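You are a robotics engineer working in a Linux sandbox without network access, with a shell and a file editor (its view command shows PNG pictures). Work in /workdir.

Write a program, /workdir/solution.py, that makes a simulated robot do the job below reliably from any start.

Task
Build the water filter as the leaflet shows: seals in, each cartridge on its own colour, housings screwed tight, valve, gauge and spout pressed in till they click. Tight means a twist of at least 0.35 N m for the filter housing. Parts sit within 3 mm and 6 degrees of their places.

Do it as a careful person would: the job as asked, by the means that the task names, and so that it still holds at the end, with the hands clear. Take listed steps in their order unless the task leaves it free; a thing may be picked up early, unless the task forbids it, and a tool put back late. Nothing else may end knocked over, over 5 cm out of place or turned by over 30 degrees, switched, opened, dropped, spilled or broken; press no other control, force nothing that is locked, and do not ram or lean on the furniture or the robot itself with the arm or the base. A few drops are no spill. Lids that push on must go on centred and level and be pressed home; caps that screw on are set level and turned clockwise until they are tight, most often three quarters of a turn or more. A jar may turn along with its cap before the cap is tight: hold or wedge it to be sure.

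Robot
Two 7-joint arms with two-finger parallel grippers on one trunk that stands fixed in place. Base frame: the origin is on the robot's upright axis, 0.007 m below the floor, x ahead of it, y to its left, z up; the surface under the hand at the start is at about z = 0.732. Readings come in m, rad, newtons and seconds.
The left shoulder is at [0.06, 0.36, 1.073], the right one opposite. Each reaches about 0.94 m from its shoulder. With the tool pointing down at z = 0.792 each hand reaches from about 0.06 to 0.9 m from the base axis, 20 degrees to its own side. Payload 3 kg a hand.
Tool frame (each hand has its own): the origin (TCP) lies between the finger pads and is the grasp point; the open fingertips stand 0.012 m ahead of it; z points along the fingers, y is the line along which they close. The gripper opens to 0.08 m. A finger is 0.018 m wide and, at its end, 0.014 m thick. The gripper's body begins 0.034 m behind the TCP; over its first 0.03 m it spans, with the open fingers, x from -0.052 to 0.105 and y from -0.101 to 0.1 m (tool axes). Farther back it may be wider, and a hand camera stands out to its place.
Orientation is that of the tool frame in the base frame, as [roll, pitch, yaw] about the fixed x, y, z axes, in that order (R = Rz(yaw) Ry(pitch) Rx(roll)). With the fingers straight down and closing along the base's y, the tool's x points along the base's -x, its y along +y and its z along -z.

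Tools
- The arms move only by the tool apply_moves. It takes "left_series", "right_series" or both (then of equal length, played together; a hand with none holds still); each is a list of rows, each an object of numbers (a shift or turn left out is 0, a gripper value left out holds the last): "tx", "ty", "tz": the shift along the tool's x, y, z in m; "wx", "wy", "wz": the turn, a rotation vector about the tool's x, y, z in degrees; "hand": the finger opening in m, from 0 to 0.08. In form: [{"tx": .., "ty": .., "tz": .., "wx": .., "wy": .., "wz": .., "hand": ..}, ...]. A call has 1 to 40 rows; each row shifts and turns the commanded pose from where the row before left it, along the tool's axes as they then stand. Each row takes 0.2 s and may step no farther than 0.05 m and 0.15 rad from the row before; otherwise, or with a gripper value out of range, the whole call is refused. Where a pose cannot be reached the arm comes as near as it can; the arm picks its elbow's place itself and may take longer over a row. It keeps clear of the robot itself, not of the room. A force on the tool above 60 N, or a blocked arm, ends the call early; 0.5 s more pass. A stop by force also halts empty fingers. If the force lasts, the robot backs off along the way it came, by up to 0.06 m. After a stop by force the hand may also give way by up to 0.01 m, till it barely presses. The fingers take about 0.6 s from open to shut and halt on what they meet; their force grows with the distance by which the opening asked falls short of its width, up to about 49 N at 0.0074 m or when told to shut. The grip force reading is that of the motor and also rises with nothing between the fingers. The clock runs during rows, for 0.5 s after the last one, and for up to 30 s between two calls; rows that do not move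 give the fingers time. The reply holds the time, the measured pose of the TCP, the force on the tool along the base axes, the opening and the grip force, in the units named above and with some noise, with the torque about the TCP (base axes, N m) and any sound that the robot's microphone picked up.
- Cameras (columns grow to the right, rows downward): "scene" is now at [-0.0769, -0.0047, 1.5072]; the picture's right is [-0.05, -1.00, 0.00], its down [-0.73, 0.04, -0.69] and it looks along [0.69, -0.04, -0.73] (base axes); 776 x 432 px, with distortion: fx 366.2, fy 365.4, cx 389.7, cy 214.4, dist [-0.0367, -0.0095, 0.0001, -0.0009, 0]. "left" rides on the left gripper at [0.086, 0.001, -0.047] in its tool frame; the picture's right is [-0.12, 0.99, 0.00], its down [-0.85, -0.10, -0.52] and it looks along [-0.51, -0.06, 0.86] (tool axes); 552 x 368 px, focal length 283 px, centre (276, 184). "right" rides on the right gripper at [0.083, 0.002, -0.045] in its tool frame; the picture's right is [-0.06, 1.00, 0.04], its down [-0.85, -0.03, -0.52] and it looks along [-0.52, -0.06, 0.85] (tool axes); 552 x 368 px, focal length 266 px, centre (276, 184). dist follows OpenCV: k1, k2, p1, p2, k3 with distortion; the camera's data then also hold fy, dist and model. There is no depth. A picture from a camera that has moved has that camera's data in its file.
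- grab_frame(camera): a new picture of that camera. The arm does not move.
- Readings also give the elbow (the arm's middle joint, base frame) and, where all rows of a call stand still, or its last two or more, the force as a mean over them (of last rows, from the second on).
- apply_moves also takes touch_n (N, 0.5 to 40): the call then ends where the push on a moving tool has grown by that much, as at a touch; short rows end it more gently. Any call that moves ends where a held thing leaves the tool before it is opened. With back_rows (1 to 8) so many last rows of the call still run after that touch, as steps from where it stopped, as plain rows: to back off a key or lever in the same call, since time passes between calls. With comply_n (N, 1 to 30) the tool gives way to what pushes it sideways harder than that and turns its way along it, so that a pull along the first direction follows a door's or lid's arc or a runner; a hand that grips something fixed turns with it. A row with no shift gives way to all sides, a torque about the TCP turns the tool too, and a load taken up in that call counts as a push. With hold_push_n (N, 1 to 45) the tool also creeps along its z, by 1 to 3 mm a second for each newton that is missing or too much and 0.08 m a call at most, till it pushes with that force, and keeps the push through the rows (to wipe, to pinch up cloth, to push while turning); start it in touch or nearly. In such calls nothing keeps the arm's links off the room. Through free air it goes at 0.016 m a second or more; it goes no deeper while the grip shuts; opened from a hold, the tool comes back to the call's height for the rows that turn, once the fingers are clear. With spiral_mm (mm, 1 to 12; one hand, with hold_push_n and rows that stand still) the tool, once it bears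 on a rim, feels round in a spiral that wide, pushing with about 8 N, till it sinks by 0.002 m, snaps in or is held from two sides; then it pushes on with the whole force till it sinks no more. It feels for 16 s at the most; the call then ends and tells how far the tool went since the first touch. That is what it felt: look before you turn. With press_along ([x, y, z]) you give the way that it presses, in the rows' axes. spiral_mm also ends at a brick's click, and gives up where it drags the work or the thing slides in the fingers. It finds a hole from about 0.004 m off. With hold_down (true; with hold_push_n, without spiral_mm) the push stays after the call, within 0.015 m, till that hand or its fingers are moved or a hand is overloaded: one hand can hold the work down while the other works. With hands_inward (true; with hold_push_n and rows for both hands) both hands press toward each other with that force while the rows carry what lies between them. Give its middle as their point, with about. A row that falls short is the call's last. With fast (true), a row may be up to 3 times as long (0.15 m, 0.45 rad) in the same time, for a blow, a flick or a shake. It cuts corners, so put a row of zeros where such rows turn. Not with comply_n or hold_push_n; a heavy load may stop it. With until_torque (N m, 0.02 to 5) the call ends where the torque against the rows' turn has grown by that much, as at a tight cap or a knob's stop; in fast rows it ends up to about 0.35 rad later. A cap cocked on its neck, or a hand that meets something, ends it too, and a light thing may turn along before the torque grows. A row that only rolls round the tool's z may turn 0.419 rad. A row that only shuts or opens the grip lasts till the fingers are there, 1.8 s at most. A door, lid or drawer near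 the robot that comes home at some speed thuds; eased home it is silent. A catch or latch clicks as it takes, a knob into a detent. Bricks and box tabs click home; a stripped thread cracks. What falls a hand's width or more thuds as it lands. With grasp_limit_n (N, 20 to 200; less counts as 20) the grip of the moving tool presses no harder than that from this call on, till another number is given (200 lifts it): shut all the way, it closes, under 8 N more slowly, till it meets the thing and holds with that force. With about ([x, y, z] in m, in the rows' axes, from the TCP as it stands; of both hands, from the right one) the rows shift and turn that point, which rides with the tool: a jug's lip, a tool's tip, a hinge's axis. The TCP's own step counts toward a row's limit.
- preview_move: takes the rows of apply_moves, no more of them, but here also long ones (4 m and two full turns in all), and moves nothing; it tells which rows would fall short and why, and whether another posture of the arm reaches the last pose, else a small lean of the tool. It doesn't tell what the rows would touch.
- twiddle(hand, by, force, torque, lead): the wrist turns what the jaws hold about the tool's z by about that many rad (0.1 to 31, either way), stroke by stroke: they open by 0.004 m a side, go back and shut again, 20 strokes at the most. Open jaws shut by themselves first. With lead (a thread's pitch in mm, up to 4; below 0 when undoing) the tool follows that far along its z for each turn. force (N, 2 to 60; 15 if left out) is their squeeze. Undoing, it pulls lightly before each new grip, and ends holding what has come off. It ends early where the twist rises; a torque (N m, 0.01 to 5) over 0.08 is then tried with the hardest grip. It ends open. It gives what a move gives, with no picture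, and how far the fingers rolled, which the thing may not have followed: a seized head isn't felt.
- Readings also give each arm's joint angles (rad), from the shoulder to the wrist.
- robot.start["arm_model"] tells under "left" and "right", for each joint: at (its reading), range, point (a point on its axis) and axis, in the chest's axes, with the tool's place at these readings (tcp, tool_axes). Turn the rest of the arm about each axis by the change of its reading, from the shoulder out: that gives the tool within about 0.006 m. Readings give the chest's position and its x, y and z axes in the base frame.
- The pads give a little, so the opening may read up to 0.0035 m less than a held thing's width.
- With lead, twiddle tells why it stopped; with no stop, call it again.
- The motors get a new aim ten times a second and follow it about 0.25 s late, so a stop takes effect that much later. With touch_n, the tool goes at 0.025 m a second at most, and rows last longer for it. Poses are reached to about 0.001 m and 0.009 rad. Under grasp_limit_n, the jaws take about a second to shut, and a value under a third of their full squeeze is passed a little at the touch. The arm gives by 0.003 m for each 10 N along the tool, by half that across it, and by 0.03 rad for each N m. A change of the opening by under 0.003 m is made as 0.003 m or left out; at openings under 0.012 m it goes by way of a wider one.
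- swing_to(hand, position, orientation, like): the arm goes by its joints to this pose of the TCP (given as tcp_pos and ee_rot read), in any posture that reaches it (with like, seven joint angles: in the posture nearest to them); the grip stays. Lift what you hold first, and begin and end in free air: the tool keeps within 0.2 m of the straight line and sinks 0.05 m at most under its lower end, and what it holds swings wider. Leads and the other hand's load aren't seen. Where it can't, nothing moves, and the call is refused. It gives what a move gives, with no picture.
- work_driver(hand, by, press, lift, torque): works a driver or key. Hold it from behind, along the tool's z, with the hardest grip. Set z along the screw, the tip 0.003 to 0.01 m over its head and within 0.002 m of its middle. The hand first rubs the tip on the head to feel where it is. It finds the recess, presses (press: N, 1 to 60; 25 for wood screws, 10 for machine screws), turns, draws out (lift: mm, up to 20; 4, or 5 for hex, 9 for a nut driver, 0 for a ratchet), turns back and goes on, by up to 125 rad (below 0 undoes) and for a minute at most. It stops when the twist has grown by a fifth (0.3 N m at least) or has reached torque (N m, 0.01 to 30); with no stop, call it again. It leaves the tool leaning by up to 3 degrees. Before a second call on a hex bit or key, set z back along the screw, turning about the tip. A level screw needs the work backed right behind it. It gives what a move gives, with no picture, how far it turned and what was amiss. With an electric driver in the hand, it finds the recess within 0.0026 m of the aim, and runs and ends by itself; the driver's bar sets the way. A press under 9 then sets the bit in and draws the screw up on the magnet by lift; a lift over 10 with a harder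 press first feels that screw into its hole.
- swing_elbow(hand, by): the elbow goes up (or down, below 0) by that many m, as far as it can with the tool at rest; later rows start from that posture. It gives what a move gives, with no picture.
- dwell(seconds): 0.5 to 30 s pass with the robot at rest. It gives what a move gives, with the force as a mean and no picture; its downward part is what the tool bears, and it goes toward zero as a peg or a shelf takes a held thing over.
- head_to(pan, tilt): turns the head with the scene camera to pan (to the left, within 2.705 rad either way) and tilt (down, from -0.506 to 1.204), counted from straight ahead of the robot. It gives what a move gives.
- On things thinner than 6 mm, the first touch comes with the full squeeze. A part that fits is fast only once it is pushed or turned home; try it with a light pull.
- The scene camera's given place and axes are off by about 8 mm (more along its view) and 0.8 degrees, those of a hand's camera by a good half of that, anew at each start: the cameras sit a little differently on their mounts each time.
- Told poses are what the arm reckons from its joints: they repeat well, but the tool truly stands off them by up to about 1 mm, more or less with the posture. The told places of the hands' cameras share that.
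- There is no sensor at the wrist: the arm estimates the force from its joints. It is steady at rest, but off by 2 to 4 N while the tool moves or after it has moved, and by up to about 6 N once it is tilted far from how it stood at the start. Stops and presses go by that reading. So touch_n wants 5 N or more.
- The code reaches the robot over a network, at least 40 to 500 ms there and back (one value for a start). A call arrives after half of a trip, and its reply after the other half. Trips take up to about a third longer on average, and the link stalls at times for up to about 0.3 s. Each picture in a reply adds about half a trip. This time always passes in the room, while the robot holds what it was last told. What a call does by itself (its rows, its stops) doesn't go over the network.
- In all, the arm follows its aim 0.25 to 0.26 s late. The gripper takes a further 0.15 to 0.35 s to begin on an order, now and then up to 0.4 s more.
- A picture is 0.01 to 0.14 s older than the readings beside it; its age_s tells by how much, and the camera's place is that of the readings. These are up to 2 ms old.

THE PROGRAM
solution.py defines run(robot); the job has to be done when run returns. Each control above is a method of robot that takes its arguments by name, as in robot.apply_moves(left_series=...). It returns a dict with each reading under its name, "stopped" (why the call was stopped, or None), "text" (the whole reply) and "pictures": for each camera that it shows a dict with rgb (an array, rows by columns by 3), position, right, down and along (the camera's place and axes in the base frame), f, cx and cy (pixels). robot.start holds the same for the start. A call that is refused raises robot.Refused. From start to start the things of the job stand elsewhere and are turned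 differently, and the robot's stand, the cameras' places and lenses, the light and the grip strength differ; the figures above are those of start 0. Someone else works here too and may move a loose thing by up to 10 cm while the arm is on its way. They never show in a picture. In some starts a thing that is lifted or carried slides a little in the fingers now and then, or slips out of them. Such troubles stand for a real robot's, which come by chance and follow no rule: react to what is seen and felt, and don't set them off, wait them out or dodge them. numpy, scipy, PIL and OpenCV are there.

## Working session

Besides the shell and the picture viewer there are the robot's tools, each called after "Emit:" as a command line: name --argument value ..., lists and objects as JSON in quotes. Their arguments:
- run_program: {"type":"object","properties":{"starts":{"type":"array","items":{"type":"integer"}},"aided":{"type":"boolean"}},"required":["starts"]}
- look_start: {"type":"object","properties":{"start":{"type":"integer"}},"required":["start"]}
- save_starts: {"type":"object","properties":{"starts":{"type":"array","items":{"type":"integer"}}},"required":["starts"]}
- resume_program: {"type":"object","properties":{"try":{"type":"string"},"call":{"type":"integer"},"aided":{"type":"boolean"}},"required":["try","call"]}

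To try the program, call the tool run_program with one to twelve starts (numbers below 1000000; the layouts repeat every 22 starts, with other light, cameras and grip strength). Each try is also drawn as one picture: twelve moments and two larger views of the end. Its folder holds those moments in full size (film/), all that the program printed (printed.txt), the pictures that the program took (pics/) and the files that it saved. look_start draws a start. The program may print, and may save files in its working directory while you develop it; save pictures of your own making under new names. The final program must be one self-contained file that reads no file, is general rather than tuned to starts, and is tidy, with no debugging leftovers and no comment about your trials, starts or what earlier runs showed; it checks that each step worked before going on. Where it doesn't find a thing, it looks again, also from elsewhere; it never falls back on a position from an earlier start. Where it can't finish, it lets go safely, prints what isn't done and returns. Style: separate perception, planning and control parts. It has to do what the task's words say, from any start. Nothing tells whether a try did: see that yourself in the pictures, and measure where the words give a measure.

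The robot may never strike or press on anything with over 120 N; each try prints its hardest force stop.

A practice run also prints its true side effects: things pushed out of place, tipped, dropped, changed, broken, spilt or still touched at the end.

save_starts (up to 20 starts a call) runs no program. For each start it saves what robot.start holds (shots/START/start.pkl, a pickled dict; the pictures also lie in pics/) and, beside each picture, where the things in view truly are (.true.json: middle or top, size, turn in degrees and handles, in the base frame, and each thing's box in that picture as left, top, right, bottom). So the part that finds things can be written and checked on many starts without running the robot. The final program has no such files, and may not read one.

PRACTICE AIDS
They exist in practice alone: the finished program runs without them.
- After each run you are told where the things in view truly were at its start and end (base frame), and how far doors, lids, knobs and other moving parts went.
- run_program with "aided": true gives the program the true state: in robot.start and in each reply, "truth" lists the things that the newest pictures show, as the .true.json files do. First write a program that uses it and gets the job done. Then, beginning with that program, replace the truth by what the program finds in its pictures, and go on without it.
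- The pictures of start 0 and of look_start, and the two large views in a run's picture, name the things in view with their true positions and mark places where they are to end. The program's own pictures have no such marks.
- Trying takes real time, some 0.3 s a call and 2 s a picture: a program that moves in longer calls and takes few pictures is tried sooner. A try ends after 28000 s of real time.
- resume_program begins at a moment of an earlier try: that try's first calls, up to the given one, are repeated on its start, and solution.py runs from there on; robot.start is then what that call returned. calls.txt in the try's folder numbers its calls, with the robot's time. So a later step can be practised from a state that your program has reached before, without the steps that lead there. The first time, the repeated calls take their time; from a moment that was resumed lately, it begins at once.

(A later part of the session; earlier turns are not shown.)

```bash
cd /workdir; cat src/a_geom.py src/b_models.py src/c_things.py
```

```text
"""Builds the water filter: seals, cartridges, housings, then valve, gauge and spout.

The file has five parts: geometry, models, perception, planning and control.
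Lengths are in metres and angles in radians. A pose is a 4 x 4 matrix; most helpers also take stacks of them.
"""
import heapq
import itertools
from dataclasses import dataclass, field, replace
from functools import cache, cached_property, partial

import cv2
import numpy as np
from scipy import ndimage
from scipy.spatial import Delaunay
from scipy.spatial.transform import Rotation

# ======================================================================================
# Geometry
# ======================================================================================

EX, EY, EZ = np.eye(3)
MM = 0.001
DEG = np.pi / 180
HANDS = ("left", "right")


def mm(*values):
    return np.array(values, float) * MM


def norm(v):
    return np.sqrt(np.einsum("...i,...i", v, v))


def unit(v):
    v = np.asarray(v, float)
    return v / np.maximum(norm(v), 1e-12)[..., None]


def wrap(angle):
    return (angle + np.pi) % (2 * np.pi) - np.pi


def circle(count):
    return np.arange(count) * 2 * np.pi / count


def other(hand):
    return HANDS[1 - HANDS.index(hand)]


def rotation(vector):
    vector = np.array(vector, float)
    return Rotation.from_rotvec(vector.reshape(-1, 3)).as_matrix().reshape(vector.shape + (3,))


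def rotvec(matrix):
    return Rotation.from_matrix(np.array(matrix)).as_rotvec()


def about(axis, angles):
    """Rotation matrices about one unit axis."""
    cross = np.cross(np.eye(3), axis)
    angles = np.asarray(angles, float)[..., None, None]
    return np.eye(3) + np.sin(angles) * cross + (1 - np.cos(angles)) * (cross @ cross)


def pose(position=(0, 0, 0), axes=np.eye(3)):
    position = np.asarray(position, float)
    result = np.zeros(np.broadcast_shapes(position.shape[:-1], axes.shape[:-2]) + (4, 4))
    result[..., :3, :3], result[..., :3, 3], result[..., 3, 3] = axes, position, 1
    return result


def pose_from_axes(position, axes):
    """A pose from a position and three roughly orthogonal unit axes."""
    return pose(position, Rotation.from_matrix(np.transpose(axes)).as_matrix())


def turned(axis, angles):
    return pose(axes=about(axis, angles))


def flat_pose(x, y, z, yaw=0.0):
    return pose(np.stack(np.broadcast_arrays(x, y, z), -1), about(EZ, yaw))


def shifted(frame, offset):
    return pose(offset) @ frame


def raised(frame, height):
    return shifted(frame, height * EZ)


def backed(tool, distance):
    """The tool's pose drawn back along its fingers."""
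    return tool @ pose(-distance * EZ)


def place(frame):
    return frame[..., :3, 3]


def inverse(frame):
    axes = np.swapaxes(frame[..., :3, :3], -1, -2)
    return pose(-np.einsum("...ij,...j->...i", axes, place(frame)), axes)


def apply(frame, points):
    """Points carried by a pose; a stack of poses gives one set of points for each."""
    moved = np.asarray(points) @ np.swapaxes(frame[..., :3, :3], -1, -2)
    return moved + (place(frame) if frame.ndim == 2 else place(frame)[..., None, :])


def axes_along(z):
    """Right-handed axes with the given z."""
    z = unit(z)
    x = unit(np.cross(np.where(np.abs(z[..., 1:2]) < 0.9, EY, EX), z))
    return np.stack([x, np.cross(z, x), z], -1)


def heading(angle):
    return np.stack([np.cos(angle), np.sin(angle), np.zeros_like(angle)], -1)


def bearing(vector):
    return np.arctan2(vector[..., 1], vector[..., 0])


def angle_between(a, b):
    return np.arccos(np.clip(np.einsum("...i,...i", unit(a), unit(b)), -1, 1))


def angle_about(axis, u, v):
    """The turn about the axis that brings u over v."""
    return np.arctan2(np.cross(u, v) @ axis, np.einsum("...i,...i", u, v) - (u @ axis) * (v @ axis))


def blend(a, b, share):
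    """The poses that lie the given shares of the way from a to b."""
    share = np.asarray(share, float)[..., None]
    axes = rotation(share * rotvec(b[:3, :3] @ a[:3, :3].T)) @ a[:3, :3]
    return pose(place(a) + share * (place(b) - place(a)), axes)


def gap(a, b):
    """Distance and angle between two poses."""
    return norm(place(a) - place(b)), norm(rotvec(np.swapaxes(a[..., :3, :3], -1, -2) @ b[..., :3, :3]))


def slab(origin, direction, half):
    """Ray parameters at which rays enter and leave the space between -half and half."""
    direction = np.where(np.abs(direction) < 1e-12, 1e-12, direction)
    a, b = (-half - origin) / direction, (half - origin) / direction
    return np.minimum(a, b), np.maximum(a, b)


def pipe(origin, direction, radius):
    """Ray parameters at which rays enter and leave an endless cylinder round z."""
    a = np.maximum((direction[..., :2] ** 2).sum(-1), 1e-12)
    b = (origin[..., :2] * direction[..., :2]).sum(-1)
    root = b * b - a * ((origin[..., :2] ** 2).sum(-1) - radius ** 2)
    span = np.sqrt(np.maximum(root, 0))
    return np.where(root > 0, (-b - span) / a, np.inf), np.where(root > 0, (-b + span) / a, -np.inf)


def spread(half, spacing):
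    """Evenly spaced values from -half to half."""
    return np.linspace(-half, half, int(np.ceil(2 * half / spacing - 1e-9)) + 1)


def centres(half, step):
    """Middles of the equal pieces, about a step long, into which -half .. half is cut."""
    count = max(1, int(2 * half / step))
    return ((np.arange(count) + 0.5) / count * 2 - 1) * half


class Solid:
    """A simple body with its own frame and a colour's name. Balls are rows of x, y, z and radius."""

    def __init__(self, frame, colour):
        self.frame, self.local, self.colour = frame, inverse(frame), colour

    def first_hit(self, origin, direction):
        """Ray parameter of the first hit, or infinity."""
        return self.hit(apply(self.local, origin), direction @ self.local[:3, :3].T)

    def distance(self, points):
        return self.local_distance(apply(self.local, points))

    def lowest(self, frame):
        up, height = (frame @ self.frame)[2, :3], (frame @ self.frame)[2, 3]
        return height - self.extent(up)

    def contour(self, eye, step):
        """Points and tangents of the edges and outlines that may show from the eye."""
        points, tangents = self.local_contour(apply(self.local, eye), step)
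        return apply(self.frame, points), tangents @ self.frame[:3, :3].T

    def balls(self):
        """Balls that roughly fill the body."""
        points, radius = self.local_balls()
        return np.column_stack([apply(self.frame, points), np.full(len(points), radius)])


class Cylinder(Solid):
    def __init__(self, start, end, radius, colour, bore=0.0, rims=(-1, 1)):
        start, end = np.asarray(start, float), np.asarray(end, float)
        super().__init__(pose((start + end) / 2, axes_along(end - start)), colour)
        self.half, self.radius, self.bore, self.rims = norm(end - start) / 2, radius, bore, rims

    def hit(self, origin, direction):
        near, far = pipe(origin, direction, self.radius)
        low, high = slab(origin[..., 2], direction[..., 2], self.half)
        near, far = np.maximum(np.maximum(near, low), 0), np.minimum(far, high)
        if self.bore:
            enter, leave = pipe(origin, direction, self.bore)
            near = np.where((enter <= near) & (near < leave), leave, near)
        return np.where(near < far, near, np.inf)

    def extent(self, direction):
        return self.half * abs(direction[2]) + self.radius * norm(direction[:2])

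    def local_distance(self, points):
        out = np.hypot(points[..., 0], points[..., 1])
        radial = np.maximum(out - self.radius, self.bore - out) if self.bore else out - self.radius
        axial = np.abs(points[..., 2]) - self.half
        return np.hypot(np.maximum(radial, 0), np.maximum(axial, 0)) + np.minimum(np.maximum(radial, axial), 0)

    def local_contour(self, eye, step):
        points, tangents = [np.zeros((0, 3))], [np.zeros((0, 3))]
        for radius, side in itertools.product(filter(None, (self.radius, self.bore)), self.rims):
            angles = circle(max(8, int(2 * np.pi * radius / step)))
            points.append(radius * heading(angles) + side * self.half * EZ)
            tangents.append(heading(angles + np.pi / 2))
        out = np.hypot(eye[0], eye[1])
        for side in (-1, 1) if out > self.radius else ():
            edge = self.radius * heading(bearing(eye) + side * np.arccos(self.radius / out))
            points.append(edge + centres(self.half, step)[:, None] * EZ)
            tangents.append(np.tile(EZ, (len(points[-1]), 1)))
        return np.vstack(points), np.vstack(tangents)

    def local_balls(self):
        radius = min(self.radius, max(self.half, 4 * MM))
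        ring = (self.radius - radius) * heading(circle(8 if self.radius > radius else 1))
        heights = spread(max(self.half - 0.6 * radius, 0), max(radius, 10 * MM))
        return (ring + heights[:, None, None] * EZ).reshape(-1, 3), radius


class Box(Solid):
    def __init__(self, low, high, colour, frame=np.eye(4)):
        low, high = np.asarray(low, float), np.asarray(high, float)
        super().__init__(frame @ pose((low + high) / 2), colour)
        self.half = np.abs(high - low) / 2

    def hit(self, origin, direction):
        near, far = slab(origin, direction, self.half)
        near, far = np.maximum(near.max(-1), 0), far.min(-1)
        return np.where(near < far, near, np.inf)

    def extent(self, direction):
        return self.half @ np.abs(direction)

    def local_distance(self, points):
        out = np.abs(points) - self.half
        return norm(np.maximum(out, 0)) + np.minimum(out.max(-1), 0)

    def local_contour(self, eye, step):
        points, tangents = [], []
        for axis, a, b in itertools.product(range(3), (-1, 1), (-1, 1)):
            along, first, second = np.roll(np.eye(3), -axis, axis=0)
            points.append((a * first + b * second) * self.half + centres(self.half[axis], step)[:, None] * along)
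            tangents.append(np.tile(along, (len(points[-1]), 1)))
        return np.vstack(points), np.vstack(tangents)

    def local_balls(self):
        radius = self.half.min()
        lines = [spread(half - radius, max(2 * radius, 10 * MM, half / 5)) for half in self.half]
        return np.array(list(itertools.product(*lines))), radius


class RoundedBox(Box):
    FACETS = np.vstack([np.roll(heading(circle(12)[1:6]), axis, axis=1) for axis in range(3)])

    def __init__(self, low, high, radius, colour):
        super().__init__(low, high, colour)
        self.radius, self.core = radius, self.half - radius

    def hit(self, origin, direction):
        near, far = slab(origin @ self.FACETS.T, direction @ self.FACETS.T, np.abs(self.FACETS) @ self.core + self.radius)
        near, far = np.maximum(near.max(-1), 0), far.min(-1)
        return np.where(near < far, near, np.inf)

    def local_contour(self, eye, step):
        points, tangents = Box(-self.core, self.core, self.colour).local_contour(eye, step)
        outward, normals = np.sign(points) * (1 - tangents), unit(np.cross(tangents, points - eye))
        normals *= np.sign((normals * outward).sum(1, keepdims=True))
        grazed = (normals * outward).min(1) >= 0
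        return (points + self.radius * normals)[grazed], tangents[grazed]


def carried(frame, balls):
    """Balls carried by a pose or a stack of poses."""
    points = apply(frame, balls[..., :3])
    return np.concatenate([points, np.broadcast_to(balls[..., 3:], points.shape[:-1] + (1,))], -1)


def ball_gap(a, b):
    """Least gap between two sets of balls; either may be a stack of sets."""
    square = (a[..., :3] ** 2).sum(-1)[..., None] + (b[..., :3] ** 2).sum(-1)[..., None, :]
    square -= 2 * a[..., :3] @ np.swapaxes(b[..., :3], -1, -2)
    return (np.sqrt(np.maximum(square, 0)) - a[..., 3:] - b[..., None, :, 3]).min((-1, -2))


def hidden_by_balls(eye, points, balls):
    """Tells for each point whether a ball lies between it and the eye (one eye, or one for each point)."""
    ray = points - eye
    length = norm(ray)[..., None]
    to_ball = balls[:, :3] - np.asarray(eye)[..., None, :]
    along = np.clip((to_ball @ ray[..., None])[..., 0] / length, 0, length)
    return ((to_ball ** 2).sum(-1) - 2 * along * (to_ball @ ray[..., None])[..., 0] / length + along ** 2
            < balls[:, 3] ** 2).any(-1)


# ======================================================================================
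# Models: the robot
# ======================================================================================

MAX_OPENING = 80 * MM


def ball_grid(xs, ys, zs, radius):
    return mm(*[(x, y, z, radius) for x in xs for y in ys for z in zs])


# In the tool's frame; the finger's y counts outward from the face of its pad.
FINGER_BALLS = np.vstack([ball_grid((-6.5, 6.5), (2.5, 11.5), (9.5, -3.5), 2.5), ball_grid((-2, 2), (7,), (4,), 7),
                          ball_grid((-3, 3), (13,), (-11,), 7), ball_grid((-3, 3), (17,), (-20, -28), 8)])
CAMERA_BALLS = mm((93, 0, -66, 25), (68, 0, -79, 11), (50, 0, -87, 11))
PALM_BALLS = np.vstack([ball_grid((-9, 9), np.linspace(-92, 92, 11), (-46,), 13),
                        ball_grid((0,), np.linspace(-80, 80, 7), (-68, -93), 26),
                        ball_grid((-42,), (-6, 6), (-55, -73), 14), ball_grid((-22, 22), (-22, 22), (-124,), 20),
                        ball_grid((0,), (-70, 70), (-133,), 27), ball_grid((0,), (0,), (-100,), 34),
                        ball_grid((0,), (0,), (-150, -180, -210, -240), 52)])
TRUNK_BALLS = np.vstack([ball_grid((0,), (-120, 120), (700, 850, 1000), 170), ball_grid((-50,), (0,), (1250, 1450), 150)])


def finger_balls(opening):
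    """Both fingers' balls in the tool's frame, for one opening or an array of them."""
    one = FINGER_BALLS + np.asarray(opening)[..., None, None] * np.array([0, 0.5, 0, 0])
    return np.concatenate([one, one * (1, -1, 1, 1)], -2)


def hand_balls(opening):
    fingers = finger_balls(opening)
    rigid = np.vstack([PALM_BALLS, CAMERA_BALLS])
    return np.concatenate([fingers, np.broadcast_to(rigid, fingers.shape[:-2] + rigid.shape)], -2)


class Arm:
    """Kinematics of one arm, as a product of turns about its joints' axes."""

    SWIVELS = np.array([0, 4, -4, 10, -10, 18, -18, 28, -28, 40, -40, 55, -55, 75, -75, 100, -100, 135, -135, 180]) * DEG
    LEVERS = np.array([0.75, 0.75, 0.5, 0.55, 0.25, 0.25, 0.12])
    STRAIGHT_ELBOW = 0.47

    def __init__(self, start, hand):
        model = start["arm_model"][hand]
        chest = pose_from_axes(start["chest position"], start["chest axes"])
        self.zero, self.limits = np.array(model["at"]), np.array(model["range"])
        self.points, self.axes = apply(chest, model["point"]), unit(np.array(model["axis"]) @ chest[:3, :3].T)
        self.zero_tool = chest @ pose_from_axes(model["tcp"], model["tool_axes"])
        self.shoulder, elbow, wrist = self.points[[1, 3, 5]]
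        forearm = self.axes[4] * np.sign(self.axes[4] @ (wrist - elbow))
        upper = self.points[2] - self.shoulder
        self.links = [(1, self.shoulder + share * upper, 0.075) for share in (0, 0.3, 0.6)]
< truncated lines 378-431 >
...(axes[0], -pan) @ (inner @ axes[3])[..., None])[..., 0])
        result[(slice(None),) + index] = np.stack(np.broadcast_arrays(pan, lift, swivel, *outer), -1)
        middle = self.limits.mean(1)
        result = middle + wrap(result + self.zero - middle)
        return np.moveaxis(result, 2, 0).reshape(len(tools), -1, 7)

    def inner_pair(self, upper_arm):
        return self.turn_pair(0, np.broadcast_to(self.axes[2], upper_arm.shape), upper_arm)

    def strain(self, joints):
        """How awkward postures are; infinite at the joints' limits and for a straight arm."""
        room = np.minimum(joints - self.limits[:, 0], self.limits[:, 1] - joints)
        room[..., 3] = np.minimum(room[..., 3], joints[..., 3] - self.STRAIGHT_ELBOW)
        cost = 0.2 * joints[..., 0] ** 2 + 0.25 * joints[..., 2] ** 2 + 0.12 * joints[..., 4] ** 2
        cost += 12 * (np.maximum(0.5 - room, 0) ** 2).sum(-1)
        return np.where(room.min(-1) > 0.14, cost, np.inf)

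    def travel(self, a, b):
        """About how far the arm's farthest point goes between two postures."""
        return norm((a - b) * self.LEVERS)


# ======================================================================================
# Models: the things
# ======================================================================================

DOWN = np.diag([-1.0, 1.0, -1.0, 1.0])

# Red, green and blue as multiples of the table's.
PALETTE = {"table": (1, 1, 1), "white": (2.1, 2.05, 2.1), "black": (0.35, 0.35, 0.35), "blue": (0.55, 0.85, 1.55),
           "red": (1.4, 0.6, 0.6), "orange": (1.7, 1.0, 0.5), "wood": (1.5, 1.15, 0.88), "brass": (1.35, 1.05, 0.55),
           "paper": (1.8, 1.75, 1.75), "clear": (1, 1, 1), "metal": (0.65, 0.65, 0.65)}
COLOURS, TONES = list(PALETTE), np.array(list(PALETTE.values()))


def post(z0, z1, radius, colour, x=0, y=0, bore=0, rims=(-1, 1)):
    """An upright cylinder, given in millimetres."""
    return Cylinder(mm(x, y, z0), mm(x, y, z1), radius * MM, colour, bore * MM, rims)


def lying(tilt, height, roll=0.0):
    """The pose of a thing that lies with its axis tipped towards +x and its origin at the given height."""
    return pose(height * EZ) @ turned(EY, tilt) @ turned(EZ, roll)


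@dataclass(eq=False)
class Grasp:
    """The tool's pose on a thing. To take a flat thing it aims lower by the sink, so that the fingertips touch down."""
    frame: np.ndarray
    width: float
    opening: float
    cost: float = 0.0
    sink: float = 0.0

    @property
    def tilt(self):
        return angle_between(self.frame[:3, 2], -EZ)

    @property
    def release(self):
        """The opening at which the fingers just let go."""
        return min(self.width + 8 * MM, 2.05 * self.width, MAX_OPENING)


def grasps_at(point, width, turns, tilts, short=0.0, cost=0.0, play=9, lean=0):
    """Grasps whose fingers close level round a point; in millimetres and degrees.

    At no turn they close along y. A tilt takes the hand away from the thing's z axis, and it stays short of that axis.
    A lean turns all of this about x.
    """
    centre = pose(mm(*point)) @ turned(EX, lean * DEG)
    return [Grasp(centre @ turned(EZ, turn * DEG) @ pose(np.sign(tilt) * short * MM * EX) @ turned(EY, tilt * DEG) @ DOWN,
                  width * MM, min((width + 2 * play) * MM, MAX_OPENING), cost + 0.3 * abs(tilt * DEG))
            for turn, tilt in itertools.product(turns, tilts)]


def both_ways(*values):
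    return sorted({sign * value for value in values for sign in (-1, 1)})


def wall_grasps():
    """Pinches on a seal's wall, with the lowest corner of the fingers level with its underside."""
    result = []
    for side, tilt in itertools.product((-1, 1), np.array(both_ways(0, 12, 24, 36)) * DEG):
        corner = 7 * np.tanh(tilt / (15 * DEG))
        height = 0.8 + (9 - abs(corner)) * abs(np.sin(tilt))
        frame = pose(mm(0, side * 25.5, height)) @ turned(EY, tilt) @ DOWN @ pose(mm(corner, 0, -12))
        result.append(Grasp(frame, 6 * MM, 16 * MM, 8 * tilt ** 2, 1.8 * MM))
    return result


def valve_grasps(turns, tilts, **options):
    """Grasps between the end of the valve's outlet and the far side of its body."""
    result = []
    for turn in turns:
        across = heading((turn % 180 + 90) * DEG)
        outlet, body = np.array([-24, 5.5 * np.sign(across[1].round(6)), 0]), -9 * across
        result += grasps_at((outlet + body) / 2 + 36 * EZ, (outlet - body) @ across, (turn,), tilts, play=7, **options)
    return result


@dataclass(eq=False)
class Kind:
    """What a thing looks like, how it may rest on the table and how it may be held. Its origin is at its foot."""
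    name: str
    solids: list
    rests: list
    holds: list = field(default_factory=list)
    round: bool = False
    usual: int = 2
    wobble: float = 0.01
    bulk: list = field(default_factory=list)
    gleam: list = field(default_factory=list)

    def __post_init__(self):
        self.rests = [shifted(rest, -apply(rest, self.middle) * (1, 1, 0)) for rest in self.rests]

    @cached_property
    def balls(self):
        return np.vstack([solid.balls() for solid in self.solids])

    @cached_property
    def middle(self):
        return (self.balls[:, :3].min(0) + self.balls[:, :3].max(0)) / 2

    @cached_property
    def corners(self):
        points, radii = self.balls[:, :3], self.balls[:, 3:]
        return np.array(list(itertools.product(*zip((points - radii).min(0), (points + radii).max(0)))))

    @cached_property
    def reach(self):
        return (norm(self.balls[:, :3] - self.middle) + 1.5 * self.balls[:, 3]).max()

    @cached_property
    def mark(self):
        """The solid whose colour tells most."""
        return min(self.solids, key=lambda solid: solid.colour == "white")

    @cached_property
    def grain(self):
        """How finely it has to be searched for."""
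        return max(2.5 * MM, self.reach / 28)

    def distance(self, points):
        return np.min([solid.distance(points) for solid in self.solids + self.bulk], axis=0)

    def lowest(self, frame):
        """The height of its lowest point."""
        return min(solid.lowest(frame) for solid in self.solids)

    def room(self, balls):
        return (self.distance(balls[..., :3]) - balls[..., 3]).min(-1)

    @cached_property
    def grasps(self):
        """The holds at which nothing but the pads touches the thing."""
        return [grasp for grasp in self.holds
                if self.room(carried(grasp.frame, finger_balls(grasp.width + 3 * MM))) > -1.2 * MM
                and self.room(carried(grasp.frame, np.vstack([PALM_BALLS, CAMERA_BALLS]))) > 3 * MM]

    def spins(self, frame, count=72):
        """All poses that mean the same for this kind."""
        return frame @ turned(EZ, circle(count if self.round else 1))


SOCKETS = {"black": mm(0, 22, 0), "white": mm(-86, 22, 0), "orange": mm(86, 22, 0)}
PORTS = {"valve": mm(-115, -44, 0), "gauge": mm(-43, -44, 0), "spout": mm(115, -44, 0)}
COLLAR_TOP, REST_TOP, HOUSING_HEIGHT = mm(42, 14, 128)


def base_solids():
    solids = [RoundedBox(mm(-134.5, -63.5, 4), mm(134.5, 63.5, 28), 4 * MM, "white")]
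    for colour, (x, y, _) in SOCKETS.items():
        solids += [post(28, 42, 36, "white", x / MM, y / MM, bore=31.3, rims=(1,)), post(28, 47.5, 6.2, colour, x / MM, y / MM)]
    return solids + [post(28, 44, 10.8, colour, x / MM, y / MM) for colour, (x, y, _) in zip(("blue", "black", "metal"), PORTS.values())]


def spout_solids(colour, share=1.0):
    bend = [mm(30 - 30 * np.cos(angle), 0, 121.5 + 30 * np.sin(angle)) for angle in np.linspace(0, np.pi, 9)]
    line = [mm(0, 0, 48), *bend, mm(60, 0, 113)]
    return ([post(0, 18, 4.75 * share, colour), post(18, 48, 9 * share, colour)]
            + [Cylinder(a, b, 4.5 * MM * share, colour, rims=()) for a, b in zip(line, line[1:])])


def bend_grasps():
    """Grasps from the side all round the spout's bend, for when it lies flat."""
    return [replace(grasp, frame=pose(mm(30, 0, 121.5)) @ turned(EY, angle * DEG) @ grasp.frame) for angle in range(0, 181, 30)
            for grasp in grasps_at((-30, 0, 0), 9, (90, 270), both_ways(70, 90, 110), short=9, cost=1 + angle / 60)]


ALL_ROUND = range(0, 360, 30)
ANY_TILT = both_ways(0, 10, 20, 30, 42, 54, 66, 78, 90)
SOME_TILT = both_ways(20, 30, 42, 54, 66)
STEEP_TILT = both_ways(42, 54, 66, 78, 90, 105, 120)
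FROM_BELOW = both_ways(105, 120, 135, 148)

BASE = Kind("base", base_solids(), [np.eye(4)],
            [grasp for x in (0, -86, 86) for grasp in
             grasps_at((x, 22, 44), 72, range(0, 360, 15), both_ways(0, 12, 24, 36), cost=abs(x) / 100)]
            + [grasp for port in PORTS.values() for grasp in
               grasps_at(port / MM + 45 * EZ, 21.6, range(0, 360, 20), both_ways(0, 18, 36), cost=2.5)])
SEAL = Kind("seal", [post(0, 4, 28.5, "red", bore=22.5)], [pose(REST_TOP * EZ), np.eye(4)], wall_grasps(), round=True)
CARTRIDGES = {colour: Kind(f"{colour} cartridge", [post(0, 100, 19.5, colour, bore=7)], [np.eye(4), lying(np.pi / 2, 19.5 * MM)],
                           grasps_at((0, 0, 86), 39, (0,), ANY_TILT, play=12)
                           + grasps_at((0, 0, 92), 39, (0,), STEEP_TILT, short=9, cost=0.8)
                           + grasps_at((0, 0, 60), 39, (0,), STEEP_TILT, cost=0.3, play=12), round=True, usual=1)
              for colour in SOCKETS}
HOUSING = Kind("housing", [post(108, 126.5, 28.3, "blue"), post(126.5, 128, 26.5, "blue", rims=()),
                           post(12, 15, 28.7, "blue", bore=27.5), post(0, 108, 28.5, "clear", rims=(-1,))],
               [lying(np.pi / 2, 28.7 * MM), np.eye(4), lying(np.pi, HOUSING_HEIGHT)],
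               grasps_at((0, 0, 119), 58, (0,), ANY_TILT, short=2, play=11)
               + [grasp for height in (95, 70) for grasp in
                  grasps_at((0, 0, height), 57.4, (0,), STEEP_TILT, short=6, cost=0.2, play=11)]
               + grasps_at((0, 0, 30), 57.4, (0,), FROM_BELOW, short=6, cost=1.5, play=11), round=True)
VALVE = Kind("valve", [post(0, 18, 4.75, "white"), post(18, 45, 9, "white"), Box(mm(-16, -3.5, 46), mm(7, 3.5, 53), "blue"),
                       Cylinder(mm(-24, 0, 35), mm(-7, 0, 35), 5.5 * MM, "white", rims=(-1,))],
             [lying(np.pi / 2, 9 * MM, side * np.pi / 2) for side in (-1, 1)] + [lying(np.pi / 2, 9 * MM)],
             grasps_at((0, 0, 36), 18, (0, 180), ANY_TILT) + grasps_at((0, 0, 36), 18, (0, 180), STEEP_TILT, short=6.5, cost=0.2)
             + valve_grasps((90, 270), ANY_TILT, cost=0.2) + valve_grasps((90, 270), STEEP_TILT, short=6.5, cost=0.3)
             + grasps_at((0, 0, 36), 18, both_ways(17, 163), SOME_TILT, cost=0.6)
             + valve_grasps(both_ways(45, 60, 75, 105, 120, 135), SOME_TILT, cost=0.9)
             + valve_grasps((90, 270), both_ways(135, 148), short=6.5, cost=0.8)
             + grasps_at((0, 0, 6), 9.5, (0, 90, 180, 270), both_ways(78, 90) + FROM_BELOW, short=6.5, cost=0.8, play=7))
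GAUGE = Kind("gauge", [post(25, 43, 17, "black"), post(43, 43.5, 15.3, "white", rims=(1,)), post(0, 18, 4.75, "brass"),
                       post(18, 25, 7.6, "brass")],
             [lying(66 * DEG, 4.3 * MM), lying(np.pi / 2, 17 * MM), lying(np.pi, 43.5 * MM)],
             grasps_at((0, 0, 36), 34, (0,), ANY_TILT + both_ways(105, 120))
             + grasps_at((0, 0, 35), 34, (0,), STEEP_TILT, short=6, cost=0.4, play=6)
             + grasps_at((0, -22, 34), 18.5, (0, 180), both_ways(0, 15, 30), short=6, cost=1, play=7, lean=90), round=True)
DIAL_MARKS = mm(0, 0, 43.5) + MM * np.vstack([np.arange(2, 11)[:, None] * heading(210 * DEG),
                                              11.8 * heading(np.arange(-30, 211, 30) * DEG)])
SPOUT = Kind("spout", spout_solids("metal"), [lying(92.5 * DEG, 11 * MM, side * 88.5 * DEG) for side in (-1, 1)],
             grasps_at((0, 0, 127), 9, (0, 180), both_ways(0, 15, 30, 45))
             + grasps_at((0, 0, 112), 9, ALL_ROUND, STEEP_TILT, cost=0.4)
             + grasps_at((0, 0, 36), 18, ALL_ROUND, STEEP_TILT, short=7, cost=0.4) + bend_grasps(),
             gleam=spout_solids("white", 0.48))
BLOCK = Kind("block", [Box(mm(-22, -100, 4), mm(22, 100, 22), "wood"), Box(mm(-30, -100, 0), mm(30, 100, 4), "wood")], [np.eye(4)])
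SPOUT_IN_BLOCK = turned(EZ, circle(2)) @ pose(mm(-1, 70, 6.5)) @ turned(EY, 3 * DEG)
REST = Kind("rest", [Box(mm(-125, -12.5, 0), mm(125, 12.5, 14), "wood")], [np.eye(4)])
BOARD = pose(mm(0, -96, 1)) @ turned(EX, -29.5 * DEG)
LEAFLET = Kind("leaflet", [Box(mm(-210, 0, 0), mm(210, 2, 303), "paper", BOARD),
                           Box(mm(-210, -94, 0), mm(210, 96, 2), "paper")], [np.eye(4)],
               bulk=[Box(mm(-140, -30, 0), mm(140, 0, 240), "paper", pose(mm(0, 96, 0)) @ turned(EX, 10 * DEG))])
UNSEEN = Kind("space not yet seen", [Box((0.22, -0.9, 0), (1.4, 0.9, 0.29), "clear")], [np.eye(4)])


@dataclass(eq=False)
class Thing:
    kind: Kind
    pose: np.ndarray

    @property
    def middle(self):
        return apply(self.pose, self.kind.middle)

    @property
    def looks(self):
        """The solids that show. Of chrome that lies flat, only the gleam along its middle does."""
        return self.kind.gleam if self.kind.gleam and abs(self.pose[2, 1]) > 0.8 else self.kind.solids

    def overlaps(self, thing):
        if thing.kind is self.kind and norm(thing.middle - self.middle) < 0.65 * self.kind.reach:
            return True
        balls = carried(inverse(thing.pose) @ self.pose, self.kind.balls)
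        return np.mean(thing.kind.distance(balls[:, :3]) < np.maximum(balls[:, 3] - 8 * MM, 0.5 * MM)) > 0.12


@dataclass(eq=False)
class Seat:
    """Where a part belongs on the base.

    The heights are those of its foot: at the end, where it comes to rest by itself, where it enters, and where it is clear.
    """
    name: str
    kind: Kind
    spot: np.ndarray
    home: float
    loose: float
    mouth: float
    clear: float

    def frame(self, base, height):
        return base.pose @ pose(self.spot + height * EZ)

    def distance(self, base, thing):
        """How far a thing's middle is from this seat's axis."""
        return norm((thing.middle - place(self.frame(base, 0)))[:2])

    def holds(self, base, part):
        """Tells whether a part stands upright in this seat, at whatever depth."""
        miss = inverse(self.frame(base, 0)) @ part.pose
        return norm(miss[:2, 3]) < 3.2 * MM and angle_between(miss[:3, 2], EZ) < 6 * DEG


FITTINGS = (VALVE, GAUGE, SPOUT)
SEATS = ([Seat(f"seal at the {colour} spigot", SEAL, spot, *mm(28, 41.5, 43, 100)) for colour, spot in SOCKETS.items()]
         + [Seat(f"{colour} cartridge", CARTRIDGES[colour], spot, *mm(28, 28, 50, 135)) for colour, spot in SOCKETS.items()]
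         + [Seat(f"housing over the {colour} cartridge", HOUSING, spot, *mm(32, 38, 41, 150)) for colour, spot in SOCKETS.items()]
         + [Seat(kind.name, kind, PORTS[kind.name], *mm(28, 30, 44, 100)) for kind in FITTINGS])
```

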